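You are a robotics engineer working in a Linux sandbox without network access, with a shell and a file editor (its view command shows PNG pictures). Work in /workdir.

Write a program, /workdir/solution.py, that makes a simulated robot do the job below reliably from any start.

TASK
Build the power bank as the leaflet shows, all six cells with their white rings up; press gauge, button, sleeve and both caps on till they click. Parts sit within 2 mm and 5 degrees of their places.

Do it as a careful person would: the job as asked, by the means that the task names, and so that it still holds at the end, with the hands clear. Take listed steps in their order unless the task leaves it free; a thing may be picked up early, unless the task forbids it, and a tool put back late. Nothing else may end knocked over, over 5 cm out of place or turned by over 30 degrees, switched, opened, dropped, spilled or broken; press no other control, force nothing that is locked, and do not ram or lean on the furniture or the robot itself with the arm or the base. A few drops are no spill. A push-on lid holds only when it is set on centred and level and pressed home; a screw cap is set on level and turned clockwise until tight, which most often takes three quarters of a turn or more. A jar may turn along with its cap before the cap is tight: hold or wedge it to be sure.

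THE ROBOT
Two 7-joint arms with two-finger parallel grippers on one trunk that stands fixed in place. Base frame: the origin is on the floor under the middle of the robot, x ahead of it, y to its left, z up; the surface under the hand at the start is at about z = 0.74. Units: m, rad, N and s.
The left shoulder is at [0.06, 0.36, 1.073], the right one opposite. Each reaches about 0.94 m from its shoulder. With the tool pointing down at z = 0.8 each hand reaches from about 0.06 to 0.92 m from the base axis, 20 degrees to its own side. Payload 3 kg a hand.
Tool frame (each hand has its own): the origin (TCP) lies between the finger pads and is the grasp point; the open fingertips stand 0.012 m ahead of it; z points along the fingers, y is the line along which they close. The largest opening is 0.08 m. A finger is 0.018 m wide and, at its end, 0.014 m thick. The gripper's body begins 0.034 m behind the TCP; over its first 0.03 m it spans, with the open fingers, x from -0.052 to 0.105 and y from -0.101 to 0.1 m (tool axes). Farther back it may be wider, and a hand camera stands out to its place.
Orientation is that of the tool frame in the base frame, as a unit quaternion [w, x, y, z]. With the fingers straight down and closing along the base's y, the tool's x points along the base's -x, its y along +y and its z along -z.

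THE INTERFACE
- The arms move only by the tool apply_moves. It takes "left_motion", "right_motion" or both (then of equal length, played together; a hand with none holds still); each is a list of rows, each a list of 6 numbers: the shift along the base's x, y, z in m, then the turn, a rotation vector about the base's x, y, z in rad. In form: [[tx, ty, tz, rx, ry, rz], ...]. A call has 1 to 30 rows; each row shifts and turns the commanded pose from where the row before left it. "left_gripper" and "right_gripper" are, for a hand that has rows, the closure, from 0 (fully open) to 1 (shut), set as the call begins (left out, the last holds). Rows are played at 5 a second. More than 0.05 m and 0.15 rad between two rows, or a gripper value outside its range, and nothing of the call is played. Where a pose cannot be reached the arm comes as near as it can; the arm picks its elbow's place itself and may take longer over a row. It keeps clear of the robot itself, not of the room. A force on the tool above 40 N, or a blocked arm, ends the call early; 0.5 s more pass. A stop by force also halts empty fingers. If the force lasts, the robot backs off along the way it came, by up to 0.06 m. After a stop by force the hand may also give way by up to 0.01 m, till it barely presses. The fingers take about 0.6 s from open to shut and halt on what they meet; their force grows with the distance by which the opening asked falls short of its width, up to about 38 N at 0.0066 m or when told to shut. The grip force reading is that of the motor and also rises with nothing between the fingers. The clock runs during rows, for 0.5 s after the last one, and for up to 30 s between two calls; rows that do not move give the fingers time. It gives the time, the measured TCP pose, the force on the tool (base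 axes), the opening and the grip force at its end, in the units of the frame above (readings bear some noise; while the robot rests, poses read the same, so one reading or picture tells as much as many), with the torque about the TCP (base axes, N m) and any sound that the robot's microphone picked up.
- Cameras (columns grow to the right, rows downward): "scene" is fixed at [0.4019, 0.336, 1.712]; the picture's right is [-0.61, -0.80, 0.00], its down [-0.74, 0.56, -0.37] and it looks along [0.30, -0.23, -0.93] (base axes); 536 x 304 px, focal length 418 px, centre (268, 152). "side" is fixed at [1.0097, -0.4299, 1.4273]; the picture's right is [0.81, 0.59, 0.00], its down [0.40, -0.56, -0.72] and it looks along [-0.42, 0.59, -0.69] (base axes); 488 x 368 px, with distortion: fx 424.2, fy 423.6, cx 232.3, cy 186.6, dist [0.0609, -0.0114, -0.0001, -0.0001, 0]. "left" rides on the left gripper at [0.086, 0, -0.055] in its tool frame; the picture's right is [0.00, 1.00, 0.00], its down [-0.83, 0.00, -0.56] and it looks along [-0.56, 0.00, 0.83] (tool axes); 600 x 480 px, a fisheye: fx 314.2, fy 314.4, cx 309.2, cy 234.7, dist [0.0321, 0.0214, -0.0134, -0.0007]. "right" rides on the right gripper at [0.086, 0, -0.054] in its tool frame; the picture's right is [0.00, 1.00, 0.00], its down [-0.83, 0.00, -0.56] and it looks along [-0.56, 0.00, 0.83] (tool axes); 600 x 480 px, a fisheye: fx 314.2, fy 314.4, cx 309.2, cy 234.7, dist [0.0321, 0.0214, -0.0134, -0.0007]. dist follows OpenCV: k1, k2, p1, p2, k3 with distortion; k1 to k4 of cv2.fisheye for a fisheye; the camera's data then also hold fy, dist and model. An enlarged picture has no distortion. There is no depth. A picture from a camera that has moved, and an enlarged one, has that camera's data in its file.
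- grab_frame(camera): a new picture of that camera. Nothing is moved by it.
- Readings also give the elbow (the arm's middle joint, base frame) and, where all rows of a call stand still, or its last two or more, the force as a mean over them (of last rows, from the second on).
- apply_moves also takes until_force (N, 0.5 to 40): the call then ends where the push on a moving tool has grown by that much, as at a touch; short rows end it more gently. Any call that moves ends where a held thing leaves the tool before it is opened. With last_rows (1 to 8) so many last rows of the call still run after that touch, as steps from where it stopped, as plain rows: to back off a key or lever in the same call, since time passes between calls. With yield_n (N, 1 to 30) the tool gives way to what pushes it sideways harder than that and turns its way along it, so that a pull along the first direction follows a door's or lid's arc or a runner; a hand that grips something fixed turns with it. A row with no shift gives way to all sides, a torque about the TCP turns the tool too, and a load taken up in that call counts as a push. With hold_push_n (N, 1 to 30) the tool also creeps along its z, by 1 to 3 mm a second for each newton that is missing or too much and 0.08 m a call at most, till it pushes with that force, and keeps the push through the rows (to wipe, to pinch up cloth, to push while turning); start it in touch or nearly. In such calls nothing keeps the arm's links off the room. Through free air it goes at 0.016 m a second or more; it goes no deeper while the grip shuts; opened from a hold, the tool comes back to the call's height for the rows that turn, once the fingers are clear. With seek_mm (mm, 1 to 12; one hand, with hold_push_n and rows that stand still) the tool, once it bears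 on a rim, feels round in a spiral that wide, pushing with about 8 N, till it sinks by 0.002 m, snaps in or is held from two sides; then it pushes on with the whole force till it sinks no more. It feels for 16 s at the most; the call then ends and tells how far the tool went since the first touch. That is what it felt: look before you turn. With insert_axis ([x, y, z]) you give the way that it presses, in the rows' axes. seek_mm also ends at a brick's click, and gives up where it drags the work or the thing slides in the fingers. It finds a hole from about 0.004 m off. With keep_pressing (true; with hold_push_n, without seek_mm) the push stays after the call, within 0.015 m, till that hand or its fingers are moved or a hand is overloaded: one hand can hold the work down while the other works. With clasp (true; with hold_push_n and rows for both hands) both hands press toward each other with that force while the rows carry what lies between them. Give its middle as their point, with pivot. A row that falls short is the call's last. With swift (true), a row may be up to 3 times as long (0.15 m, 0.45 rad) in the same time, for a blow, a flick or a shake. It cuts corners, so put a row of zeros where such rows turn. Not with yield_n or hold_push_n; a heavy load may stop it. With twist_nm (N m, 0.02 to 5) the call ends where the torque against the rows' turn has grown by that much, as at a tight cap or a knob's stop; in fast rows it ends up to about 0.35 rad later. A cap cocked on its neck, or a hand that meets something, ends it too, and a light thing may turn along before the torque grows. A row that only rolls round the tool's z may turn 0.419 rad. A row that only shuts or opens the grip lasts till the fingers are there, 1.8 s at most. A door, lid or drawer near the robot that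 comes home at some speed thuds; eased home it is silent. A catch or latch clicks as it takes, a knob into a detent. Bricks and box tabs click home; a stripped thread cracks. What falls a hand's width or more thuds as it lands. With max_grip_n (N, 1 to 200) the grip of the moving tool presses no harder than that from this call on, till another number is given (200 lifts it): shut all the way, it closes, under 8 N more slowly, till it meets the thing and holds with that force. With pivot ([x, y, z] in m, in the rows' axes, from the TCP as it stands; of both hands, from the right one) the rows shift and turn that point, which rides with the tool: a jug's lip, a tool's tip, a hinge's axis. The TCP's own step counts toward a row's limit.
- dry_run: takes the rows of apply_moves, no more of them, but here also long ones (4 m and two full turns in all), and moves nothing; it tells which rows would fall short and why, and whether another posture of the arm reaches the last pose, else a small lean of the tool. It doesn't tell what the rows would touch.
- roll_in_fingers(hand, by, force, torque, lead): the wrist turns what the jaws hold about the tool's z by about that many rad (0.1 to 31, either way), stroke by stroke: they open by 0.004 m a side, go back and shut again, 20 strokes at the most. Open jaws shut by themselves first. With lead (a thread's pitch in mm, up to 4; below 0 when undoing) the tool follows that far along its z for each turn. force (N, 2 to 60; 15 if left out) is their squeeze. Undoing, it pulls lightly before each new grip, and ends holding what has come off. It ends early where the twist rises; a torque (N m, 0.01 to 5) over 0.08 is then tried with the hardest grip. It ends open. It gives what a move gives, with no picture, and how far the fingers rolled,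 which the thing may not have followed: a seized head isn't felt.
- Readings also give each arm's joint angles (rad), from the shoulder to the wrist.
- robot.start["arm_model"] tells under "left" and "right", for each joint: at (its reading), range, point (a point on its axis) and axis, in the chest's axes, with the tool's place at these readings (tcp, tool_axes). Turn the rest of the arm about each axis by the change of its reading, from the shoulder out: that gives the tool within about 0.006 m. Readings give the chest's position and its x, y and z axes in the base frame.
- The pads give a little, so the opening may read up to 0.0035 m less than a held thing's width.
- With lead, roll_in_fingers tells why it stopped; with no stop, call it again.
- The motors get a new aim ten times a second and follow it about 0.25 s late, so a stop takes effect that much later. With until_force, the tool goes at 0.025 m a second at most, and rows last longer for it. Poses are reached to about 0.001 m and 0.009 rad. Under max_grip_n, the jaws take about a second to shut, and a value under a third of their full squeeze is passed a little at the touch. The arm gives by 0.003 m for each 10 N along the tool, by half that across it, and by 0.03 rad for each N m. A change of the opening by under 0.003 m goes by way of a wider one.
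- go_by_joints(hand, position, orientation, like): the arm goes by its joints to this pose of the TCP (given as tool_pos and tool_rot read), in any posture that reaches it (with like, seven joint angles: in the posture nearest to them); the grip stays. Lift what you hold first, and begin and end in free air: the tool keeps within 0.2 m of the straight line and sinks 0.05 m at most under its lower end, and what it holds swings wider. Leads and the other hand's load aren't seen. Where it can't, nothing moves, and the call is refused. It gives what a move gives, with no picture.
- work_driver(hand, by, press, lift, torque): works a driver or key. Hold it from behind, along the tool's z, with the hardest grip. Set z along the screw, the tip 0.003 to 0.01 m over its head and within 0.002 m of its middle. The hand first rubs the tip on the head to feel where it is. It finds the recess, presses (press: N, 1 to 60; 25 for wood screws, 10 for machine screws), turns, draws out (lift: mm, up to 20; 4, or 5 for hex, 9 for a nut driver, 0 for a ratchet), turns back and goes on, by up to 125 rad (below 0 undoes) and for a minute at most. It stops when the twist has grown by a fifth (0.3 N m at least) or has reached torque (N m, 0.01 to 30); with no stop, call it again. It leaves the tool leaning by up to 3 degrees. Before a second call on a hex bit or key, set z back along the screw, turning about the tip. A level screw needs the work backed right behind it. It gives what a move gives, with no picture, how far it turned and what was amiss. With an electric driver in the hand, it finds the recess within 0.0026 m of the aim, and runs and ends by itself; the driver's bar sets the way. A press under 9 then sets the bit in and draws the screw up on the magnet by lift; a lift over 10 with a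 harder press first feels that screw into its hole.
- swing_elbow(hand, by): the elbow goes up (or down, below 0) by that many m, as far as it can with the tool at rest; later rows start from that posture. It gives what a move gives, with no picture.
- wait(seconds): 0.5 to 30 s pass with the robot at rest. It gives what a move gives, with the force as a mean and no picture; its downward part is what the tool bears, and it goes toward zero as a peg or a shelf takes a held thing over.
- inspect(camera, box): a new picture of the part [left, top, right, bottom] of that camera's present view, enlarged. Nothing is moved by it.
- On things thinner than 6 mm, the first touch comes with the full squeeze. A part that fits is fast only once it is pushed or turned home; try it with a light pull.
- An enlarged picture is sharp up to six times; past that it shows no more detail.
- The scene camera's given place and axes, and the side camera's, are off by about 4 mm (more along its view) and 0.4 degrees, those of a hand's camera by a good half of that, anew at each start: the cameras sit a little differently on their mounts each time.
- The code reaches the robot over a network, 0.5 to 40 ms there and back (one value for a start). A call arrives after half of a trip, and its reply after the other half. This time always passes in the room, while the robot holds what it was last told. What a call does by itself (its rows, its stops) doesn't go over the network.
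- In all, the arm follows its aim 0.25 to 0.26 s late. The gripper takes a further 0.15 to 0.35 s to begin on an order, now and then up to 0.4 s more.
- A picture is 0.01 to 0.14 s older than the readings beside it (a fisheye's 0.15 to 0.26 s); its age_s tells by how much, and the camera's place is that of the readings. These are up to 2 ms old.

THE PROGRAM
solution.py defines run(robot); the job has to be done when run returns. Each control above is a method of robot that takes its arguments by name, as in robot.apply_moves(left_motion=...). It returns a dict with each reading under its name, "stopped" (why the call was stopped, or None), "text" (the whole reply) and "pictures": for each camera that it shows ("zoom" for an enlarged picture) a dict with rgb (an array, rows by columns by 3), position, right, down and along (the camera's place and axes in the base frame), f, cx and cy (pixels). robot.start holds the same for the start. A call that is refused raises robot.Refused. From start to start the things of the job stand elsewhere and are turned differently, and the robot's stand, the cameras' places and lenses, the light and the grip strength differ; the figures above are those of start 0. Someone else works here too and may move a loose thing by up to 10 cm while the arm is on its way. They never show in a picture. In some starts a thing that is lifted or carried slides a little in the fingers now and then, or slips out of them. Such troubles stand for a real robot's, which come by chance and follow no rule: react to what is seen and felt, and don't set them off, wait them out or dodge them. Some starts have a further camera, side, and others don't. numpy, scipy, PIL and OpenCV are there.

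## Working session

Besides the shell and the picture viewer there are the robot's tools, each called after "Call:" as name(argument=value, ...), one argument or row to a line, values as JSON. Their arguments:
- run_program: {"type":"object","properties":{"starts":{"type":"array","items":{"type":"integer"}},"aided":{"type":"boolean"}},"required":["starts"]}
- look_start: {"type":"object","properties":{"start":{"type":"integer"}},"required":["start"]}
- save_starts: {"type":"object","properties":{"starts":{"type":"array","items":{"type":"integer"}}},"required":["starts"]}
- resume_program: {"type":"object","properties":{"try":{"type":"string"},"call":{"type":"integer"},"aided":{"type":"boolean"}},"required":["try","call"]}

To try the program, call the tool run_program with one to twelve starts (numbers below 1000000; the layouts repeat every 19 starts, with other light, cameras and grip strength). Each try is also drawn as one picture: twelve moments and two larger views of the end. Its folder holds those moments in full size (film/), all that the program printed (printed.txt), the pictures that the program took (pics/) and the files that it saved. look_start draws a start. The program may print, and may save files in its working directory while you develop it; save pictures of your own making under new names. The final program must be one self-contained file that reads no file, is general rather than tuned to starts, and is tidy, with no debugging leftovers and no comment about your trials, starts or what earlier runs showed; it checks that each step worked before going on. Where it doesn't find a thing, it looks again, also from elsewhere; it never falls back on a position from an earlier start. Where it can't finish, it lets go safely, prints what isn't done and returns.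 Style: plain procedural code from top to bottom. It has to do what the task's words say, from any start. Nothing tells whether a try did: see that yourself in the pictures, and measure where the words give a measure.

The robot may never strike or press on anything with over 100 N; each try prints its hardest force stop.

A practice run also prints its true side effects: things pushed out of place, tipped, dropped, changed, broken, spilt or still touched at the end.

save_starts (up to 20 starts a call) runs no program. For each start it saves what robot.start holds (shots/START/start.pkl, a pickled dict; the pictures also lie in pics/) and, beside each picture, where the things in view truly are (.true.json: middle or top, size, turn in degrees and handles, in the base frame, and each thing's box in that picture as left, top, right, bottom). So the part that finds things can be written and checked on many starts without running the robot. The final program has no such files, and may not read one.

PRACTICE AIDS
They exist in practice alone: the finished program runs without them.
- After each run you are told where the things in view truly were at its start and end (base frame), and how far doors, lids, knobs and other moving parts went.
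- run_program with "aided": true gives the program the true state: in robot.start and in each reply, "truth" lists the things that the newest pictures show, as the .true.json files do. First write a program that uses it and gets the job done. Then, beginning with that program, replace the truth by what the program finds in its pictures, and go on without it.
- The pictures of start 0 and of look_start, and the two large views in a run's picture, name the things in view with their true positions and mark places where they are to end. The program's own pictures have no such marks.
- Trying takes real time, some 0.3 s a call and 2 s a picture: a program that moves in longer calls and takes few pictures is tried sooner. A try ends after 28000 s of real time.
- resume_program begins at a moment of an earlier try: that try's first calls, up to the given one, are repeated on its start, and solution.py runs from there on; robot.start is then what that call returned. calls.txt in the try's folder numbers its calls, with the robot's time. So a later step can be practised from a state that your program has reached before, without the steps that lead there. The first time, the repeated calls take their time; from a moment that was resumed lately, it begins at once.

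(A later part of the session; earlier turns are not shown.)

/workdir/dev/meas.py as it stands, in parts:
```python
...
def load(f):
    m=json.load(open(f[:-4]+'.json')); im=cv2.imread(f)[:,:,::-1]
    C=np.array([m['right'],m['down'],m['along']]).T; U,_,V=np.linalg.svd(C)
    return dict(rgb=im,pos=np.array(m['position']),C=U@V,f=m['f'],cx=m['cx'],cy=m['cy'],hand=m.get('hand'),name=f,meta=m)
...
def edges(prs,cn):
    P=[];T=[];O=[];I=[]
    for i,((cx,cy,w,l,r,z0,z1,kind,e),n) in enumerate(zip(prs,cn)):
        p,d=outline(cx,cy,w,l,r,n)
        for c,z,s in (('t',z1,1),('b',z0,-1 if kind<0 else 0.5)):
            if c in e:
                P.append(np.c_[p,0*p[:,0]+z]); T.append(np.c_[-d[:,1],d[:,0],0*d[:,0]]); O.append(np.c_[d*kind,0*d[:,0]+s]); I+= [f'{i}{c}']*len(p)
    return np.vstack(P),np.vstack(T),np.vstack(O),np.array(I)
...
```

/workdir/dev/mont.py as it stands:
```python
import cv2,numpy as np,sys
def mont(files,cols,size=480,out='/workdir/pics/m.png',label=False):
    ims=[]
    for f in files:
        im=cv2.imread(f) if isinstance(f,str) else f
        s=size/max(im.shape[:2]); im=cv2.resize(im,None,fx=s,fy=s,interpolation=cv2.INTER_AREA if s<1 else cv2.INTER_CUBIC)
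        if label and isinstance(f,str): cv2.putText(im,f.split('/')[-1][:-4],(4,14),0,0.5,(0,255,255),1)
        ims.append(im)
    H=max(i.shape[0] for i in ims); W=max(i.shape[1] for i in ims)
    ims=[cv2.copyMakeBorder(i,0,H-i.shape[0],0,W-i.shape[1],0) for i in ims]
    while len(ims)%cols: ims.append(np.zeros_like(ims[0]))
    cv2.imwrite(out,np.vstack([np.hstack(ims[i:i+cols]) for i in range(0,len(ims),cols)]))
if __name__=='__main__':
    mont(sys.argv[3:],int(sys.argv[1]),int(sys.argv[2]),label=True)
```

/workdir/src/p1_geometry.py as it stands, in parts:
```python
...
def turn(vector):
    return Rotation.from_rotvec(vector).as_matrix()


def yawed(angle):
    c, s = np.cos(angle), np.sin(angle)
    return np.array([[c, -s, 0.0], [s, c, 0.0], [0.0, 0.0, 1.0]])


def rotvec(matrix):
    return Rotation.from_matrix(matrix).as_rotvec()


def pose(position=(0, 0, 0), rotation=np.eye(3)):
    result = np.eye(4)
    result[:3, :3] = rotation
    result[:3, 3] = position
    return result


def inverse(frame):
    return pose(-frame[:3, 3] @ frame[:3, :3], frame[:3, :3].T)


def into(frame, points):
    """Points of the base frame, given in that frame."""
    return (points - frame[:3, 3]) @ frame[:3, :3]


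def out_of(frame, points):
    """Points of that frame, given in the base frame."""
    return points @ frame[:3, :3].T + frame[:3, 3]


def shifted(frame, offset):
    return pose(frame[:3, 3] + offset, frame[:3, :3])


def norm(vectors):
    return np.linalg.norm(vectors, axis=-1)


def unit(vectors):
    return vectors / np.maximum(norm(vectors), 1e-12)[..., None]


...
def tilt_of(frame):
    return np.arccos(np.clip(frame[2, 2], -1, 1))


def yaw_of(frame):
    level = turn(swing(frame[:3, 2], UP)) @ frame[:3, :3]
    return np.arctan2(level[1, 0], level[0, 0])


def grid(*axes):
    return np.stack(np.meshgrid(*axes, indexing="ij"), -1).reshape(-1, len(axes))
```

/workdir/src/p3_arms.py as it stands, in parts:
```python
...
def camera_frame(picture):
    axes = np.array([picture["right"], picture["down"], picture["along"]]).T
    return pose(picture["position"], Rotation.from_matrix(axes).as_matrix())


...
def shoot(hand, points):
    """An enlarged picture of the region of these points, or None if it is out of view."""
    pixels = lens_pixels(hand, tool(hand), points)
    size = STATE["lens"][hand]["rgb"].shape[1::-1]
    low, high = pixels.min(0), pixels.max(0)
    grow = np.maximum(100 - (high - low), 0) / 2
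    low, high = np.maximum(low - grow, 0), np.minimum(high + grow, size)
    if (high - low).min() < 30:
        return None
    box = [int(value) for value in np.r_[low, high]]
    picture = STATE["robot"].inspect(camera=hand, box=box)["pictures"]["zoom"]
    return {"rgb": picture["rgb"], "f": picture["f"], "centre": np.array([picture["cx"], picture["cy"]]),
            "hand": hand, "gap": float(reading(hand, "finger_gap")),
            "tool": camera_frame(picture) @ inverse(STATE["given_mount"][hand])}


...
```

```bash
cd /workdir && cat > src/p2_shapes.py <<'E'


# ---------------------------------------------------------------- the shapes of the parts

def slab(width, length, radius, bottom, top, colour, at=(0, 0)):
    """A prism with rounded corners. One without a colour is cut out of those before it."""
    return (*at, width, length, radius, bottom, top, colour)


def disc(diameter, bottom, top, colour, at=(0, 0)):
    return slab(diameter, diameter, diameter / 2, bottom, top, colour, at)


CELL_PLACES = grid([-10.5, 10.5], [-21.0, 0.0, 21.0])
PIN_PLACES = grid([0.0], [-10.5, 10.5])
SWITCH_PLACE, PORT_PLACE = (0, -23), (0, 23)

SLABS = {
    "foot": [slab(52.2, 73.2, 6, 0, 4, "black"), slab(48, 69, 4, 4, 9.6, "black"),
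             slab(44.7, 65.7, 2.3, 2, 9.6, None)],
    "green": [slab(44, 65, 2.2, 0, 1.6, "green")] + [disc(10, 1.6, 2.2, "metal", at) for at in CELL_PLACES],
    "grey": [slab(44, 65, 2.2, 0, 11.6, "grey")] + [disc(18.75, 1.6, 11.6, None, at) for at in CELL_PLACES],
    "cell": [disc(18, 0, 65, "purple"), disc(15, 64.5, 65, "white")],
    "red": [slab(44, 65, 2.2, 0, 9.6, "red")] + [disc(11.75, 0, 9.6, None, at) for at in CELL_PLACES]
           + [disc(3, 9.6, 16, "red", at) for at in PIN_PLACES],
    "yellow": [slab(43, 64, 2.2, 0, 1.2, "yellow")] + [slab(8, 54, 0, 1, 1.2, "metal", (x, 0)) for x in (-10.5, 10.5)]
              + [disc(3.8, 0, 1.2, None, at) for at in PIN_PLACES],
    "blue": [slab(43, 64, 2.2, 0, 1.6, "blue"), slab(29.2, 15, 0, 1.6, 5, "black"), slab(26.9, 12.8, 0, 1.6, 5, None),
             slab(15.5, 8, 0, 1.6, 12.8, "metal", PORT_PLACE), slab(12.7, 5.4, 0, 1.6, 12.8, None, PORT_PLACE),
             slab(6.1, 6.1, 0, 1.6, 4.8, "metal", SWITCH_PLACE), disc(3.3, 4.8, 7, "black", SWITCH_PLACE),
             slab(7, 7, 0, 1.6, 5.2, "black", (-14, -23))] + [disc(3.75, 0, 1.6, None, at) for at in PIN_PLACES],
    "gauge": [slab(26, 12, 0.5, 0, 10, "white"), slab(24.9, 11, 0, 9.8, 10, "black")]
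             + [slab(3.65, 5.1, 0, 9.8, 10, "metal", (x, 0)) for x in (-8.1, -2.7, 2.7, 8.1)],
    "button": [slab(9.7, 9.7, 2.9, 0, 4, "orange"), disc(9.8, 4, 11, "orange")],
    "sleeve": [slab(52.3, 73.3, 6.2, 0, 80, "teal"), slab(48.75, 69.85, 3.8, 0, 80, None)],
    "top cap": [slab(48, 69, 4, 0, 4, "black"), slab(52.2, 73.2, 6, 4, 7, "black"), disc(11, 0, 7, None, SWITCH_PLACE),
                slab(27, 13, 0.5, 0, 7, None), slab(15.5, 8, 0.5, 0, 7, None, PORT_PLACE)],
    "dust cap": [slab(12, 4.6, 0.5, 0, 7, "white"), slab(18.9, 12.6, 2.7, 7, 9, "white"),
                 slab(11.9, 4, 1.3, 9, 17.5, "white")],
}
COLOURS = ["air", "black", "green", "metal", "grey", "purple", "white", "red", "yellow", "blue", "orange",
           "teal", "pink", "table"]
SHAPES = {}


def outline(piece, spacing):
    """Points round a slab, with the outward normal at each."""
    x, y, width, length, radius = piece[:5]
    corners = np.array([(1, 1), (-1, 1), (-1, -1), (1, -1)]) * [width / 2 - radius, length / 2 - radius]
    points, normals = [], []
    for quarter in range(4):
        count = int(round(radius * np.pi / 2 / spacing + (0.5 if radius > 1 else 0)))
        angles = (quarter + (np.arange(count) + 0.5) / max(count, 1)) * np.pi / 2
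        side = corners[(quarter + 1) % 4] - corners[quarter]
        steps = int(round(norm(side) / spacing))
        angles = np.r_[angles, np.full(steps, (quarter + 1) * np.pi / 2)]
        along = np.r_[np.zeros(count), (np.arange(steps) + 0.5) / max(steps, 1)]
        normals.append(np.c_[np.cos(angles), np.sin(angles)])
        points.append(corners[quarter] + radius * normals[-1] + along[:, None] * side)
    return np.vstack(points) + [x, y], np.vstack(normals)


def stuff(shape, points):
    """The number of the colour of what lies at these points of a shape's own frame; 0 for air."""
    layers = shape["layers"]
    column = np.clip(((points[..., 0] + shape["half"][0]) / shape["pitch"] + 1).astype(int), 0, layers.shape[1] - 1)
    row = np.clip(((points[..., 1] + shape["half"][1]) / shape["pitch"] + 1).astype(int), 0, layers.shape[2] - 1)
    return layers[np.searchsorted(shape["levels"], points[..., 2]), column, row]


def build_layers(pieces):
    sizes = np.array([piece[:7] for piece in pieces], float)
    half = (np.abs(sizes[:, :2]) + sizes[:, 2:4] / 2).max(0)
    levels, pitch = np.unique(sizes[:, 5:7]), max(0.1, half.max() / 400)
    xs, ys = [(np.arange(int(2 * side / pitch) + 4) - 0.5) * pitch - side for side in half]
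    layers = np.zeros((len(levels) + 1, len(xs), len(ys)), np.uint8)
    for x, y, width, length, radius, bottom, top, colour in pieces:
        beyond_x = np.maximum(np.abs(xs - x) - width / 2 + radius, 0)[:, None]
        beyond_y = np.maximum(np.abs(ys - y) - length / 2 + radius, 0)[None]
        within = np.hypot(beyond_x, beyond_y) <= radius
        for layer in layers[np.searchsorted(levels, bottom) + 1:np.searchsorted(levels, top) + 1]:
            layer[within] = COLOURS.index(colour or "air")
    return {"layers": layers, "levels": levels * MM, "pitch": pitch * MM, "half": half * MM, "height": levels[-1] * MM}


def build_rims(shape, pieces, spacing):
    """Points on the level edges: their places, their directions, and the way into the air from each."""
    rims = []
    for piece in pieces:
        points, normals = outline(piece, spacing)
        for z in piece[5:7]:
            place = np.c_[points, np.full(len(points), z)] * MM
            ways = np.array([np.c_[normals * out, np.full(len(points), up)] for out in (-1, 1) for up in (-1, 1)])
            around = stuff(shape, place + ways * [2 * shape["pitch"], 2 * shape["pitch"], 0.05 * MM])
            level = (around[0] == around[2]) & (around[1] == around[3])
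            upright = (around[0] == around[1]) & (around[2] == around[3])
            airy = around == 0
            keep = airy.any(0) & ~level & ~upright
            rims.append(np.stack([place, np.c_[-normals[:, 1], normals[:, 0], np.zeros(len(points))],
                                  unit((ways * airy[..., None]).sum(0))], 1)[keep])
    return np.vstack(rims)


def build_skin(shape, pieces, spacing):
    """Points spread over the faces: their places, their normals and their colours."""
    xs, ys = [np.linspace(-side, side, 2 * max(2, int(2 * side / spacing)) + 1)[1::2] for side in shape["half"] / MM]
    places = [grid(xs, ys, shape["levels"] / MM)]
    normals = [np.tile(UP, (len(places[0]), 1))]
    for piece in pieces:
        points, ways = outline(piece, spacing)
        for z in np.linspace(*piece[5:7], 2 * round((piece[6] - piece[5]) / spacing + 0.2) + 1)[1::2]:
            places.append(np.c_[points, np.full(len(points), z)])
            normals.append(np.c_[ways, np.zeros(len(points))])
    places, normals = np.vstack(places) * MM, np.vstack(normals)
    step = normals * [2 * shape["pitch"], 2 * shape["pitch"], 0.05 * MM]
    behind, ahead = stuff(shape, places - step), stuff(shape, places + step)
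    keep = (behind == 0) != (ahead == 0)
    return places[keep], (normals * np.where(ahead == 0, 1, -1)[:, None])[keep], np.maximum(behind, ahead)[keep]


def build_posts(pieces, spacing):
    """The rounded upright corners, which show as edges where the line of sight grazes them."""
    posts = []
    for x, y, width, length, radius, bottom, top, colour in pieces:
        heights = np.linspace(bottom, top, 2 * int((top - bottom) / spacing) + 1)[1::2]
        quarters = [(0, 0)] if width == length == 2 * radius else [(1, 1), (-1, 1), (-1, -1), (1, -1)]
        if colour and top - bottom > 2.5:
            posts += [[(x + a * (width / 2 - radius)) * MM, (y + b * (length / 2 - radius)) * MM, z * MM,
                       radius * MM, a, b, side] for a, b in quarters for z in heights for side in (-1, 1)]
    return np.array(posts).reshape(-1, 7)


def build_shape(pieces):
    shape = build_layers(pieces)
    spacing = max(shape["half"].max() * 2, shape["height"]) / MM / 40
    shape["rims"] = build_rims(shape, pieces, spacing)
    shape["posts"] = build_posts(pieces, spacing)
    shape["skin"], shape["normals"], shape["colours"] = build_skin(shape, pieces, min(2.5 * spacing, 7))
    shape["cloud"] = np.vstack([build_rims(shape, pieces, 3)[:, 0], shape["skin"]])
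    shape["corners"] = grid([-1, 1], [-1, 1], [0, 1]) * [*shape["half"], shape["height"]]
    shape["middle"] = shape["corners"].mean(0)
    shape["radius"] = norm(shape["corners"][0] - shape["middle"])
    return shape


def new_thing(name, frame, pieces=None):
    if pieces is None and name not in SHAPES:
        SHAPES[name] = build_shape(SLABS[name])
    return {"name": name, "pose": frame, "shape": SHAPES[name] if pieces is None else build_shape(pieces)}


def middle(thing):
    return out_of(thing["pose"], thing["shape"]["middle"])


def corners(thing):
    return out_of(thing["pose"], thing["shape"]["corners"])


def cloud(thing):
    return out_of(thing["pose"], thing["shape"]["cloud"])


def gripper_boxes(gap):
    """The gripper as boxes in the tool frame, each as its low and its high corner; y counts both ways."""
    side = gap / 2 / MM
    return MM * np.array([[(-9, side, -8), (9, side + 14, 12)], [(-10.5, side, -20), (10.5, side + 20, -8)],
                          [(-10.5, side, -36), (10.5, side + 26, -20)], [(-24, -1, -42), (24, 102, -34)],
                          [(-33, -1, -110), (33, 103, -42)], [(-54, -1, -90), (-24, 18, -44)],
                          [(24, -1, -110), (112, 18, -46)], [(-48, -1, -260), (48, 48, -90)]])


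def box_distance(boxes, points):
    """How far points of the tool frame lie outside the nearest of these boxes; below zero within one."""
    x, y, z = points[..., 0], np.abs(points[..., 1]), points[..., 2]
    nearest = np.full(x.shape, np.inf)
    for low, high in boxes:
        beyond = np.maximum(np.maximum(np.maximum(low[0] - x, x - high[0]), np.maximum(low[1] - y, y - high[1])),
                            np.maximum(low[2] - z, z - high[2]))
        nearest = np.minimum(nearest, beyond)
    return nearest
E
cat > src/p4_fit.py <<'E'


# ---------------------------------------------------------------- fitting shapes to pictures

RAY_STEPS = 0.3 * MM * 1.16 ** np.arange(42)
EDGE_CONTRAST = 0.12
LOOSE = np.array([10 * MM, 10 * MM, 5 * MM, 0.2, 0.2, 0.3])


def camera_of(view):
    return shifted(view["tool"], STATE["shift"][view["hand"]]) @ STATE["mount"][view["hand"]]


def pixels_of(view, points):
    local = into(camera_of(view), points)
    return view["centre"] + view["f"] * local[..., :2] / np.maximum(local[..., 2:], 1e-3)


def framed(view, pixels):
    return ((pixels > 3) & (pixels < np.array(view["rgb"].shape[1::-1]) - 4)).all(-1)


def sample(view, pixels, level=0):
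    """The logarithm of the picture's colours at these pixels, from a copy halved that many times."""
    if "pyramid" not in view:
        view["pyramid"] = [cv2.GaussianBlur((4096 * np.log(view["rgb"] + 10.0)).astype(np.uint16), (0, 0), 0.8)]
    while len(view["pyramid"]) <= level:
        view["pyramid"].append(cv2.pyrDown(view["pyramid"][-1]))
    where = (pixels / 2 ** level).astype(np.float32).reshape(len(pixels), -1, 2)
    found = cv2.remap(view["pyramid"][level], where, None, cv2.INTER_LINEAR, borderMode=cv2.BORDER_REPLICATE)
    return found.reshape(*pixels.shape[:-1], 3).astype(np.float32) / 4096


def in_sight(view, points, things):
    """Which points lie within the picture, hidden neither by the things nor by the fingers."""
    camera = camera_of(view)
    seen = framed(view, pixels_of(view, points))
    if not seen.any():
        return seen
    rays = points[seen, None] + RAY_STEPS[:, None] * unit(camera[:3, 3] - points[seen])[:, None]
    hidden = np.zeros(len(rays), bool)
    for thing in things:
        near = norm(np.cross(middle(thing) - points[seen], unit(camera[:3, 3] - points[seen]))) < thing["shape"]["radius"]
        near &= ~hidden
        hidden[near] = stuff(thing["shape"], into(thing["pose"], rays[near])).any(1)
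    eye = STATE["mount"][view["hand"]][:3, 3]
    local = into(camera @ inverse(STATE["mount"][view["hand"]]), points[seen])
    depths = np.minimum(np.arange(1, 28) * 5 * MM, norm(local - eye)[:, None])
    rays = eye + depths[..., None] * unit(local - eye)[:, None]
    hidden |= (box_distance(gripper_boxes(view["gap"])[:4], rays) < 0.7 * MM).any(1)
    seen[seen] = ~hidden
    return seen


def edge_marks(thing, view, others=(), every=1):
    """The visible edge points of a thing and their directions, in its own frame."""
    shape = thing["shape"]
    posts = shape["posts"]
    to_eye = into(thing["pose"], camera_of(view)[:3, 3])[:2] - posts[:, :2]
    graze = np.arccos(np.minimum(posts[:, 3] / norm(to_eye), 1))
    angles = np.arctan2(to_eye[:, 1], to_eye[:, 0]) + posts[:, 6] * graze
    ways = np.c_[np.cos(angles), np.sin(angles), np.zeros(len(posts))]
    upright = np.stack([posts[:, :3] + posts[:, 3:4] * ways, np.tile(UP, (len(posts), 1)), ways], 1)
    marks = np.vstack([shape["rims"], upright[(ways[:, :2] * posts[:, 4:6] >= 0).all(1) & (graze > 0.3)]])[::every]
    lifted = out_of(thing["pose"], marks[:, 0] + 2.5 * shape["pitch"] * marks[:, 2])
    return marks[in_sight(view, lifted, [thing] + [each for each in others if each is not thing]), :2]


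def edge_lines(frame, marks, view):
    """For edge marks: their places in the camera's frame, their pixels and the normals of their edges there."""
    relative = inverse(camera_of(view)) @ frame
    local, along = out_of(relative, marks[:, 0]), marks[:, 1] @ relative[:3, :3].T
    flat = local[:, :2] / local[:, 2:]
    runs = unit(along[:, :2] - flat * along[:, 2:])
    return local, view["centre"] + view["f"] * flat, np.c_[-runs[:, 1], runs[:, 0]]


def match_edges(frame, marks, view, radius):
    """Looks across each edge for the picture's edge.

    Gives the distances to these, their weights, and how each distance
    grows with a shift of its mark in the camera's frame.
    """
    local, pixels, normals = edge_lines(frame, marks, view)
    size = local[:, 2] / view["f"]
    reach = max(radius / np.median(size), 2.0)
    level = int(np.clip(np.log2(reach / 3), 0, 4))
    step = 0.7 * 2 ** level
    offsets = np.arange(-int(reach / step) - 2, int(reach / step) + 3) * step
    profile = sample(view, pixels[:, None] + offsets[:, None] * normals[:, None], level)
    slope = norm(profile[:, 2:] - profile[:, :-2])
    before, at, after = slope[:, :-2], slope[:, 1:-1], slope[:, 2:]
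    merit = ((at > before) & (at >= after)) * np.sqrt(np.minimum(at, 4 * EDGE_CONTRAST))
    merit *= np.exp(-1.5 * (offsets[2:-2] / reach) ** 2)
    best = np.arange(len(marks)), merit.argmax(1)
    bend = np.minimum(before[best] - 2 * at[best] + after[best], -1e-6)
    found = offsets[2:-2][best[1]] + step * np.clip(0.5 * (before[best] - after[best]) / bend, -0.5, 0.5)
    weights = (merit[best] > 0) * np.clip(at[best] / EDGE_CONTRAST - 0.2, 0, 1)
    gradient = np.c_[normals, -np.sum(normals * local[:, :2], 1) / local[:, 2]]
    return {"miss": found * size, "weights": weights, "gradient": gradient, "local": local,
            "noise": 0.08 * MM + 0.4 * size, "scale": max(0.15 * MM + 0.5 * np.median(size), radius / 3)}


def equations(thing, marks, view, radius):
    """Weighted least-squares rows for a change of the thing's pose and of the camera's mount, and the match."""
    match = match_edges(thing["pose"], marks, view, radius)
    camera = camera_of(view)
    gradient = match["gradient"] @ camera[:3, :3].T
    arms = out_of(camera, match["local"]) - middle(thing)
    rows = np.c_[gradient, np.cross(arms, gradient), -match["gradient"],
                 -np.cross(match["local"], match["gradient"]), match["miss"]]
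    agree = match["weights"] / (1 + (match["miss"] / match["scale"]) ** 2) ** 2
    return rows * (np.sqrt(agree * min(1, 40 / len(marks))) / match["noise"])[:, None], agree


def nudge(thing, change):
    centre, rotation = middle(thing), turn(change[3:])
    thing["pose"] = pose(centre + change[:3] - rotation @ centre, rotation) @ thing["pose"]


def refine(thing, views, radii, others=(), slack=LOOSE, axes=np.eye(3), every=1):
    """Fits the thing's pose to the pictures and gives the share of its visible edges that they confirm.

    The slack tells how far the pose may be off, along and about these axes.
    """
    prior = np.kron(np.eye(2), axes.T) / np.array(slack)[:, None]
    moved, agreed = np.zeros(6), [np.zeros(1)]
    for number, radius in enumerate(radii):
        if number % 3 == 0:
            sights = [(edge_marks(thing, view, others, every), view) for view in views]
            sights = [(marks, view) for marks, view in sights if len(marks) * every >= 12]
        if not sights:
            return 0.0
        rows, agreed = zip(*[equations(thing, marks, view, radius) for marks, view in sights])
        rows = np.vstack(rows)
        matrix, target = np.vstack([rows[:, :6], prior]), np.r_[rows[:, -1], -prior @ moved]
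        change = np.linalg.solve(matrix.T @ matrix, matrix.T @ target)
        nudge(thing, change)
        moved += change
    return float(np.concatenate(agreed).mean())


def calibrate(hand, things, views, radii, others=()):
    """Corrects the camera's mount so that pictures from different sides agree on where the things are."""
    prior = 1 / np.r_[[3 * MM] * 3, [0.006] * 3]
    for radius in radii:
        error = inverse(STATE["given_mount"][hand]) @ STATE["mount"][hand]
        matrix = np.diag(np.r_[prior, np.tile(1 / LOOSE, len(things))] ** 2)
        target = np.r_[-prior ** 2 * np.r_[error[:3, 3], rotvec(error[:3, :3])], np.zeros(6 * len(things))]
        for number, thing in enumerate(things):
            columns = np.r_[6 * number + 6:6 * number + 12, 0:6]
            for view in views:
                marks = edge_marks(thing, view, others)
                if len(marks) >= 30:
                    rows = equations(thing, marks, view, radius)[0]
                    matrix[np.ix_(columns, columns)] += rows[:, :12].T @ rows[:, :12]
                    target[columns] += rows[:, :12].T @ rows[:, 12]
        change = np.linalg.solve(matrix, target).reshape(-1, 6)
        STATE["mount"][hand] = STATE["mount"][hand] @ pose(change[0, :3], turn(change[0, 3:]))
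        for thing, each in zip(things, change[1:]):
            nudge(thing, each)
E
cat > dev/lib.py <<'E'
import os; os.environ["OPENBLAS_NUM_THREADS"]="1"
import glob,pickle,json,sys,time
for _f in sorted(glob.glob('/workdir/src/p*.py')): exec(compile(open(_f).read(),_f,'exec'))
exec(open('/workdir/dev/hooks.py').read())
sys.path.insert(0,'/workdir/dev'); from mont import mont
def load_survey(path):
    d=pickle.load(open(path,'rb'))
    STATE.update(shift={h:np.zeros(3) for h in HANDS},mount={h:d['mount'][h].copy() for h in HANDS},given_mount=d['mount'])
    return d
def load_view(f):
    m=json.load(open(f[:-4]+'.json')); T=pose(m['tp'],np.array(m['tR'])); C=camera_frame(m); h=m['hand']
    if 'mount' not in STATE: STATE.update(shift={h:np.zeros(3) for h in HANDS},mount={},given_mount={})
    if h not in STATE['mount']: STATE['mount'][h]=STATE['given_mount'][h]=inverse(T)@C
    return dict(rgb=np.ascontiguousarray(cv2.imread(f)[:,:,::-1]),f=m['f'],centre=np.array([m['cx'],m['cy']]),hand=h,gap=m['gap'],tool=C@inverse(STATE['given_mount'][h]))
E
cat > dev/hooks.py <<'E'


import pickle, time
np.set_printoptions(suppress=True, precision=2, linewidth=200)
NAMES={'case foot':'foot','green contact board':'green','grey cell spacer':'grey','red cell spacer':'red','round cell':'cell','yellow contact board':'yellow','blue power board':'blue','charge gauge':'gauge','orange button':'button','case sleeve':'sleeve','top cap':'top cap'}
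def true_things(truth):
    out=[]
    for t in truth:
        name=NAMES.get(t['name'],'dust cap' if 'dust' in t['name'] else None)
        if name is None: continue
        th=new_thing(name,pose((0,0,0),yawed(np.radians(t['yaw'])))); th['pose'][:3,3]=np.array(t['centre'])-th['shape']['middle']; th['tilt']=t['tilt']; out.append(th)
    return out
def draw(view,things,others=(),gamma=0.6):
    im=np.ascontiguousarray((255*(view['rgb'][:,:,::-1]/255.)**gamma).astype(np.uint8))
    for th in things:
        m=edge_marks(th,view,others)
        if len(m):
          for p in edge_lines(th['pose'],m,view)[1]: cv2.circle(im,(int(p[0]*16),int(p[1]*16)),10,(0,255,0) if th['name'] not in('green',) else (255,0,255),-1,cv2.LINE_AA,4)
    return im
def desc(P):
    return '(%.2f %.2f %.2f) yaw %.2f tilt %.2f'%(*(P[:3,3]*1e3),np.degrees(yaw_of(P)),np.degrees(tilt_of(P)))
E
cat > dev/t1.py <<'E'
exec(open('/workdir/dev/lib.py').read())
for s in (0,1,2,3,4,13):
  for off in (0,-0.5):
    d=load_survey(f'runs/007_start{s}/survey.pkl'); t0=time.time()
    for v in d['V']: v['centre']=v['centre']+off
    W=true_things(d['truth']); Y=[t for t in W if t['name']=='yellow'][0]
    for h in HANDS:
        V=[v for v in d['V'] if v.get('cal') and v['hand']==h]
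        y=dict(Y); calibrate(h,[y],V,np.array([5,5,4,3,2,2,1,1,.5,.5])*MM,[])
        sc=refine(y,V,[.4*MM]*2); e=inverse(STATE['given_mount'][h])@STATE['mount'][h]
        print(s,off,h,desc(y['pose']),'%.2f'%sc,e[:3,3]*1e3,rotvec(e[:3,:3])*1e3,'%.1fs'%(time.time()-t0))
E
python3 dev/t1.py
```

```text
0 0 left (624.64 52.87 755.05) yaw -90.07 tilt 0.42 0.83 [-0.16  0.67 -2.33] [7.61 0.28 6.12] 0.7s
0 0 right (624.87 51.59 754.88) yaw -89.87 tilt 0.29 0.72 [-3.31 -0.98  0.9 ] [2.1  7.21 2.69] 1.0s
0 -0.5 left (624.64 52.88 755.05) yaw -90.06 tilt 0.40 0.83 [-0.25  0.61 -2.32] [7.73 0.35 6.2 ] 0.3s
0 -0.5 right (624.87 51.59 754.87) yaw -89.87 tilt 0.28 0.72 [-3.34 -1.04  0.9 ] [2.18 7.03 2.61] 0.6s
1 0 left (634.45 95.22 754.25) yaw -89.71 tilt 0.20 0.85 [1.43 0.63 2.2 ] [ 1.7  -0.45 -3.5 ] 0.3s
1 0 right (635.14 94.76 753.98) yaw -89.52 tilt 0.45 0.70 [ 0.32 -1.24 -0.33] [ 3.55  3.7  -6.08] 0.6s
1 -0.5 left (634.44 95.23 754.25) yaw -89.71 tilt 0.19 0.85 [1.36 0.57 2.21] [ 1.82 -0.41 -3.45] 0.3s
1 -0.5 right (635.09 94.78 753.93) yaw -89.49 tilt 0.47 0.69 [ 0.48 -1.13 -0.27] [ 4.47  2.88 -6.79] 0.5s
2 0 left (635.16 43.99 754.07) yaw -89.83 tilt 0.16 0.78 [-0.57  0.7   0.79] [-6.58 -0.76 -5.21] 0.3s
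2 0 right (634.41 45.36 756.25) yaw -90.04 tilt 0.48 0.66 [ 0.78  0.   -0.64] [  7.74 -11.    -1.64] 0.5s
2 -0.5 left (635.16 44.00 754.07) yaw -89.82 tilt 0.15 0.78 [-0.64  0.66  0.79] [-6.43 -0.75 -5.18] 0.3s
2 -0.5 right (634.38 45.37 756.28) yaw -90.03 tilt 0.50 0.66 [ 0.84  0.2  -0.64] [  8.94 -11.48  -1.88] 0.6s
3 0 left (635.68 44.54 755.63) yaw -90.31 tilt 1.72 0.40 [-0.47  1.12 -1.47] [3.11 8.87 9.55] 0.3s
3 0 right (634.70 45.00 755.07) yaw -90.03 tilt 0.17 0.80 [ 0.54 -0.64 -0.98] [-4.24 -0.78 -1.61] 0.5s
3 -0.5 left (635.66 44.55 754.65) yaw -89.86 tilt 0.68 0.42 [ 0.45 -0.99 -2.39] [-4.34  6.46  1.09] 0.3s
3 -0.5 right (634.71 45.00 755.07) yaw -90.02 tilt 0.17 0.80 [ 0.5  -0.73 -0.97] [-4.31 -0.95 -1.64] 0.5s
4 0 left (651.44 67.94 754.36) yaw -92.30 tilt 0.30 0.78 [ 1.03  0.85 -1.27] [-4.89 -0.03 -4.36] 0.3s
4 0 right (650.82 67.16 754.62) yaw -92.51 tilt 0.20 0.75 [-0.38 -0.2  -2.89] [4.54 4.09 5.52] 0.5s
4 -0.5 left (651.43 67.95 754.36) yaw -92.29 tilt 0.30 0.78 [ 0.95  0.79 -1.26] [-4.79 -0.01 -4.34] 0.3s
4 -0.5 right (650.82 67.15 754.62) yaw -92.51 tilt 0.18 0.75 [-0.41 -0.29 -2.88] [4.46 3.88 5.42] 0.5s
13 0 left (635.43 44.73 753.91) yaw -90.06 tilt 0.39 0.81 [-0.58 -5.06 -1.18] [-8.28  2.15  1.94] 0.3s
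13 0 right (634.53 45.51 753.89) yaw -90.14 tilt 0.20 0.72 [-0.6  -3.44  0.24] [-6.05  5.41  6.58] 0.5s
13 -0.5 left (635.42 44.76 753.98) yaw -90.05 tilt 0.43 0.80 [-0.6  -5.01 -1.16] [-7.78  2.07  1.85] 0.3s
13 -0.5 right (634.53 45.51 753.89) yaw -90.14 tilt 0.20 0.72 [-0.64 -3.53  0.26] [-6.12  5.26  6.53] 0.5s
```

```bash
cd /workdir && cat > dev/t1.py <<'E'
exec(open('/workdir/dev/lib.py').read())
ims=[]
for s,h in ((2,'right'),(13,'left')):
    d=load_survey(f'runs/007_start{s}/survey.pkl'); t0=time.time()
    W=true_things(d['truth']); Y=[t for t in W if t['name']=='yellow'][0]
    V=[v for v in d['V'] if v.get('cal') and v['hand']==h]
    y=dict(Y); calibrate(h,[y],V,np.array([5,5,4,3,2,2,1,1,.5,.5])*MM,[])
    ims+=[draw(v,[y],gamma=1) for v in V[:3]]
mont(ims,3,600)
E
python3 dev/t1.py
```

```text
(no output)
```

View /workdir/pics/m.png

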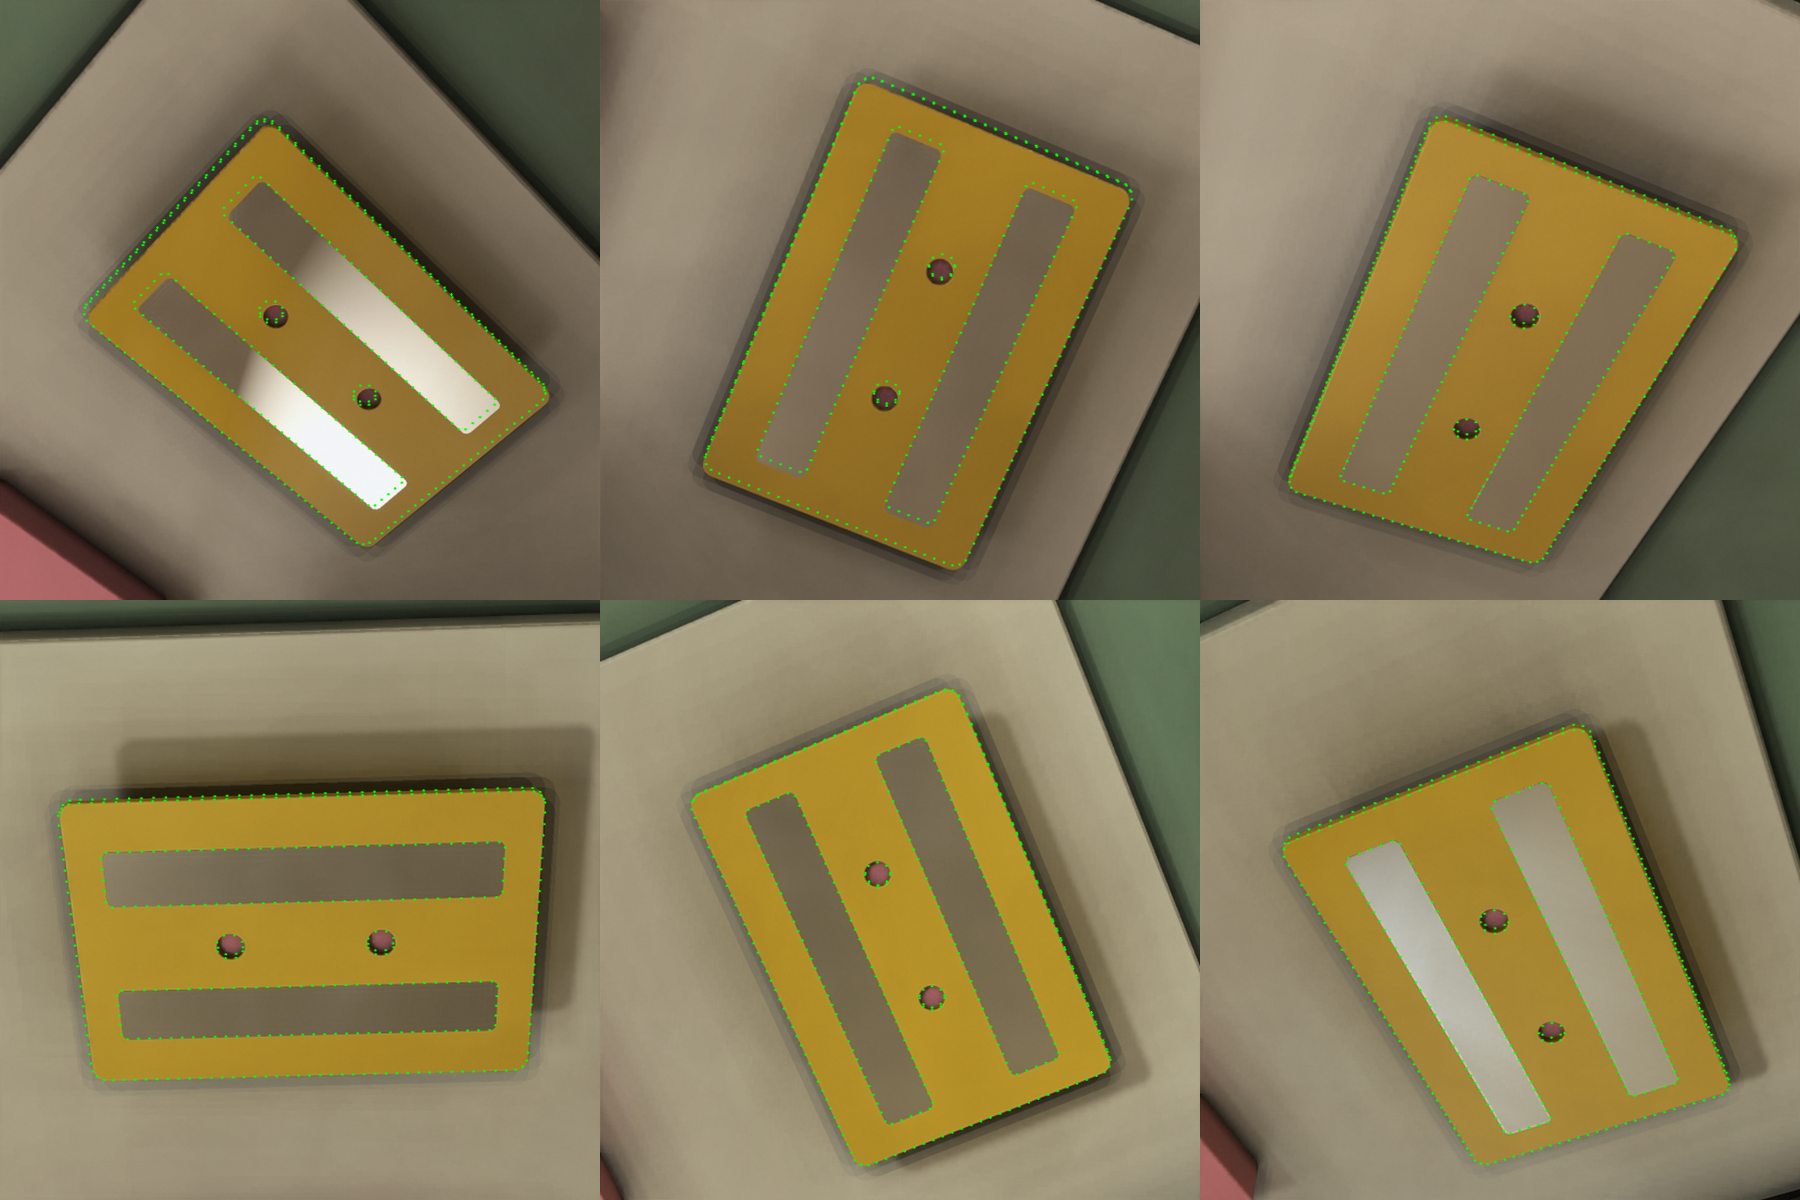

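```bash
cd /workdir && python3 - <<'E'
s=open('src/p4_fit.py').read()
s=s[:s.index('def edge_lines')]
s=s.replace('''EDGE_CONTRAST = 0.12
''','''EDGE_BINS = np.arange(-9, 10)
EDGE_KERNEL = np.exp(-0.5 * ((EDGE_BINS[2:-2, None] - np.arange(-40, 41) / 4) / 1.1) ** 2).astype(np.float32)
EDGE_MIX = np.array([[1 / 3, 1 / 3, 1 / 3], [1.2, -1.2, 0], [0.7, 0.7, -1.4]], np.float32).T
''')
s+='''def edge_lines(frame, marks, view):
    """For edge marks: their places in the camera's frame, their pixels and the normals of their edges there."""
    relative = inverse(camera_of(view)) @ frame
    local, along = out_of(relative, marks[:, 0]), marks[:, 1] @ relative[:3, :3].T
    flat = local[:, :2] / local[:, 2:]
    runs = unit(along[:, :2] - flat * along[:, 2:])
    return local, view["centre"] + view["f"] * flat, np.c_[-runs[:, 1], runs[:, 0]]


def edge_peaks(thing, marks, view, step):
    """Looks across each marked edge in steps of that length for the picture's edges.

    Gives their strengths, their places in steps, and how many steps each mark moves with the thing's pose.
    """
    local, pixels, normals = edge_lines(thing["pose"], marks, view)
    stride = np.maximum(step * view["f"] / local[:, 2], 0.6)
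    level = int(np.clip(np.log2(np.median(stride) / 0.8), 0, 4))
    profile = sample(view, pixels[:, None] + EDGE_BINS[:, None] * (normals * stride[:, None])[:, None], level)
    slope = norm((profile[:, 2:] - profile[:, :-2]) @ EDGE_MIX)
    before, at, after = slope[:, :-2], slope[:, 1:-1], slope[:, 2:]
    strengths = ((at > before) & (at >= after)) * np.maximum(np.sqrt(np.minimum(at, 0.6)) - 0.15, 0) / 0.4
    places = EDGE_BINS[2:-2] + np.clip(0.5 * (before - after) / np.minimum(before - 2 * at + after, -1e-6), -0.5, 0.5)
    camera = camera_of(view)
    gradient = np.c_[normals, -np.sum(normals * local[:, :2], 1) / local[:, 2]] @ camera[:3, :3].T
    rates = np.c_[gradient, np.cross(out_of(camera, local) - middle(thing), gradient)]
    return strengths, places, rates * (view["f"] / local[:, 2] / stride)[:, None]


def best_change(strengths, places, rates, prior, expected, tries):
    """The change of pose that lays the marks on the strongest edges, sought from several beginnings."""
    support, pull = strengths @ EDGE_KERNEL, (strengths * places) @ EDGE_KERNEL
    share, each = min(1, 150 / len(rates)), np.arange(len(rates))
    spread = np.linalg.cholesky(np.linalg.inv(rates.T @ rates / len(rates) + 4 * prior))
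    changes = RANDOM.normal(size=(tries, 6)) * np.linspace(0, 1.6, tries)[:, None] @ spread.T
    products = (rates[:, :, None] * rates[:, None]).reshape(-1, 36)
    for _ in range(7):
        bins = np.clip(changes @ rates.T * 4 + 40.5, 0, 80).astype(int)
        found = support[each, bins]
        weights = share * found / (found + 0.5)
        certainty = (weights @ products).reshape(-1, 6, 6)
        target = (weights * pull[each, bins] / (found + 1e-9)) @ rates + prior @ expected
        changes = np.linalg.solve(certainty + prior, target[..., None])[..., 0]
    strain = np.sum((changes - expected) @ prior * (changes - expected), 1) / 2
    best = np.argmax(share * found.sum(1) - strain)
    return changes[best], float(np.minimum(found[best], 1).mean()), certainty[best]


def nudge(thing, change):
    centre, rotation = middle(thing), turn(change[3:])
    thing["pose"] = pose(centre + change[:3] - rotation @ centre, rotation) @ thing["pose"]


def refine(thing, views, radii, others=(), slack=LOOSE, axes=np.eye(3), every=1, tries=40):
    """Fits the thing's pose to the pictures and gives the share of its visible edges that they confirm.

    Each radius (mm) is one round of search. The slack tells how far the pose may be off, along and about the axes.
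    """
    prior = np.kron(np.eye(2), axes.T) / np.array(slack)[:, None]
    moved, score = np.zeros(6), 0.0
    for number, radius in enumerate(radii):
        if number % 2 == 0:
            sights = [(edge_marks(thing, view, others, every), view) for view in views]
            sights = [(marks, view) for marks, view in sights if len(marks) * every >= 12]
        if not sights:
            return 0.0
        peaks = [np.vstack(each) for each in
                 zip(*[edge_peaks(thing, marks, view, radius * MM / 6) for marks, view in sights])]
        change, score, thing["certainty"] = best_change(*peaks, prior.T @ prior, -moved, tries)
        nudge(thing, change)
        moved += change
    return score


def pose_change(thing, frame):
    """The nudge that takes the thing to that pose."""
    return np.r_[out_of(frame, thing["shape"]["middle"]) - middle(thing), rotvec(frame[:3, :3] @ thing["pose"][:3, :3].T)]


def solve_mount(hand, things, sightings):
    """Corrects the camera's mount so that sightings from different sides agree on where the things are.

    A sighting is the number of a thing, a view, and a copy of the thing fitted to that view alone.
    """
    old = STATE["mount"][hand]
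    roots = [np.linalg.cholesky(seen["certainty"] + np.eye(6)).T for _, _, seen in sightings]
    relative = [inverse(camera_of(view)) for _, view, _ in sightings]

    def misses(values):
        STATE["mount"][hand] = STATE["given_mount"][hand] @ pose(values[:3], turn(values[3:6]))
        moved = [dict(thing) for thing in things]
        for thing, change in zip(moved, values[6:].reshape(-1, 6)):
            nudge(thing, change)
        found = [root @ pose_change(seen, inverse(before) @ inverse(camera_of(view)) @ moved[number]["pose"])
                 for (number, view, seen), root, before in zip(sightings, roots, relative)]
        return np.concatenate([values[:6] / np.r_[[1 * MM] * 3, [0.002] * 3], *found])

    error = inverse(STATE["given_mount"][hand]) @ old
    values = np.r_[error[:3, 3], rotvec(error[:3, :3]), np.zeros(6 * len(things))]
    values = least_squares(misses, values, loss="soft_l1", f_scale=3, x_scale=1e-3).x
    left_over = misses(values)[6:]
    for thing, change in zip(things, values[6:].reshape(-1, 6)):
        nudge(thing, change)
    return left_over
'''
open('src/p4_fit.py','w').write(s)
E
cat > dev/t1.py <<'E'
exec(open('/workdir/dev/lib.py').read())
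def calibrate(h,y,V):
    for rad in ([8,5,2.5,1.2],[1.5,0.7,0.5]):
        S=[];sc=[]
        for v in V:
            c=dict(y); sc.append(refine(c,[v],rad)); S.append((0,v,c))
        r=solve_mount(h,[y],S)
    return np.array(sc),norm(r.reshape(-1,6))
for s in (0,1,2,3,4,5,6,7,13):
  for off in (0,-0.5):
    d=load_survey(f'runs/007_start{s}/survey.pkl'); t0=time.time()
    for v in d['V']: v['centre']=v['centre']+off
    W=true_things(d['truth']); Y=[t for t in W if t['name']=='yellow'][0]
    for h in HANDS:
        V=[v for v in d['V'] if v.get('cal') and v['hand']==h]
        y=dict(Y); sc,r=calibrate(h,y,V)
        e=inverse(STATE['given_mount'][h])@STATE['mount'][h]
        if off==0 or s<2: print(s,off,h,desc(y['pose']),sc,r.round(1),e[:3,3]*1e3,rotvec(e[:3,:3])*1e3,'%.1fs'%(time.time()-t0))
E
python3 dev/t1.py
```

```text
0 0 left (624.63 52.85 755.30) yaw -90.06 tilt 0.66 [0.88 0.88 0.81 0.76] [7.4 3.  5.5 5.7] [ 0.12  0.98 -2.23] [ 8.53 -1.11  5.27] 1.1s
0 0 right (624.99 51.65 754.99) yaw -89.88 tilt 0.15 [0.73 0.83 0.66 0.76] [ 7.2  4.4  8.7 22.2] [-2.27 -1.32  0.98] [-0.14  2.82  1.02] 1.6s
0 -0.5 left (624.63 52.85 755.32) yaw -90.05 tilt 0.72 [0.87 0.89 0.81 0.76] [7.1 2.8 5.6 5.2] [ 0.12  0.95 -2.19] [ 8.67 -1.39  5.13] 0.7s
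0 -0.5 right (625.00 51.64 755.00) yaw -89.88 tilt 0.14 [0.72 0.83 0.67 0.76] [ 7.3  4.2  8.9 22.5] [-2.29 -1.37  0.97] [-0.06  2.58  1.01] 1.4s
1 0 left (634.43 95.22 754.36) yaw -89.71 tilt 0.33 [0.85 0.89 0.74 0.77] [3.4 3.7 3.4 2.4] [1.57 0.6  2.25] [ 1.35 -1.13 -3.96] 0.6s
1 0 right (635.48 94.61 754.63) yaw -89.76 tilt 0.15 [0.75 0.91 0.77 0.75] [3.1 6.8 4.7 3.4] [-1.19 -1.9  -1.23] [-1.15  8.67  0.95] 1.1s
1 -0.5 left (634.42 95.23 754.37) yaw -89.70 tilt 0.31 [0.85 0.89 0.73 0.77] [3.  3.5 3.5 2.2] [1.52 0.58 2.23] [ 1.59 -1.22 -4.01] 0.6s
1 -0.5 right (635.48 94.61 754.64) yaw -89.75 tilt 0.12 [0.76 0.91 0.77 0.75] [3.1 6.8 4.5 3.2] [-1.21 -1.93 -1.25] [-1.    8.42  0.86] 1.1s
2 0 left (635.15 44.00 754.18) yaw -89.81 tilt 0.10 [0.79 0.88 0.79 0.77] [ 5.   6.7 10.2  6.1] [-0.51  0.66  0.79] [-6.93 -1.04 -5.24] 0.6s
2 0 right (634.91 45.13 755.00) yaw -89.86 tilt 0.30 [0.79 0.89 0.76 0.74] [1.8 6.4 1.7 4.4] [-1.52 -2.12  0.41] [ 1.68 -1.85 -1.41] 1.3s
3 0 left (635.55 44.66 754.13) yaw -90.04 tilt 0.37 [0.7  0.86 0.68 0.74] [3.4 4.5 6.8 2.8] [ 1.94 -1.83 -4.16] [-7.83  1.43  1.64] 0.6s
3 0 right (634.73 45.01 755.12) yaw -90.02 tilt 0.22 [0.73 0.86 0.77 0.75] [6.4 3.1 3.5 5.2] [ 0.59 -0.85 -0.87] [-5.22 -1.02 -1.93] 1.0s
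4 0 left (651.48 67.95 754.59) yaw -92.30 tilt 0.47 [0.72 0.84 0.69 0.73] [7.  5.7 5.7 6.5] [ 1.02  0.92 -1.23] [-4.96 -0.04 -4.63] 0.6s
4 0 right (650.86 67.19 754.55) yaw -92.51 tilt 0.18 [0.78 0.87 0.72 0.71] [5.3 9.  4.9 8. ] [-0.19 -0.46 -2.98] [3.34 3.33 5.12] 1.1s
5 0 left (635.57 45.46 754.39) yaw -90.51 tilt 0.73 [0.63 0.63 0.52 0.59] [15.7  4.4  7.9  6.4] [-1.97  3.37  0.58] [5.84 0.48 4.3 ] 0.5s
5 0 right (636.11 44.40 754.34) yaw -90.58 tilt 0.19 [0.72 0.79 0.66 0.72] [2.6 7.8 3.7 3.3] [ 0.5  -2.72  2.26] [-5.13 -3.14  3.89] 1.1s
6 0 left (634.71 45.21 754.74) yaw -89.85 tilt 0.24 [0.43 0.51 0.45 0.42] [ 5.1  4.   8.5 12.3] [-0.55 -0.01  0.53] [-1.78 -3.03 -1.93] 0.5s
6 0 right (635.46 44.65 754.69) yaw -89.75 tilt 0.41 [0.44 0.48 0.38 0.4 ] [2.9 6.3 5.4 3.2] [-0.64 -0.2  -3.24] [-1.23  1.13 -6.23] 1.1s
7 0 left (635.65 45.61 754.32) yaw -90.13 tilt 0.30 [0.88 0.89 0.78 0.8 ] [2.8 4.4 5.  4.6] [-0.11 -0.24 -0.73] [3.08 2.69 0.03] 0.5s
7 0 right (634.81 44.53 755.12) yaw -90.01 tilt 0.11 [0.78 0.9  0.81 0.77] [3.2 5.8 3.9 4.3] [ 3.19 -1.63  1.4 ] [-2.06 -5.89 -3.11] 1.1s
13 0 left (635.48 44.72 754.03) yaw -90.04 tilt 0.44 [0.87 0.89 0.76 0.76] [7.3 6.4 6.2 3.6] [-0.75 -5.27 -1.2 ] [-9.58  2.83  2.48] 0.6s
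13 0 right (634.56 45.53 753.90) yaw -90.13 tilt 0.15 [0.71 0.86 0.74 0.73] [ 8.3 11.1 12.1 10.3] [-0.11 -3.42 -0.06] [-6.18  3.41  5.46] 1.0s
```

```bash
cd /workdir && ls runs/004_start2/*.png | tr '\n' ' '; python3 dev/mont.py 3 560 $(ls runs/004_start2/fing_*.png | head -3) $(ls runs/004_start2/own_*.png | head -3); python3 -c "
import json,glob
for t in json.load(open('shots/2/pics/000_scene.true.json')): print(t['name'],t['centre'],t['yaw'],t['tilt'])" 2>&1 | head -20
```

```text
runs/004_start2/film.png runs/004_start2/fing_0.png runs/004_start2/fing_1.png runs/004_start2/fing_2.png runs/004_start2/fing_3.png runs/004_start2/hand_0.png runs/004_start2/hand_1.png runs/004_start2/hand_2.png runs/004_start2/hand_3.png runs/004_start2/own_0.png runs/004_start2/own_1.png runs/004_start2/own_2.png runs/004_start2/own_3.png Traceback (most recent call last):
  File "<string>", line 3, in <module>
    for t in json.load(open('shots/2/pics/000_scene.true.json')): print(t['name'],t['centre'],t['yaw'],t['tilt'])
                                                                        ~^^^^^^^^
TypeError: string indices must be integers, not 'str'
```

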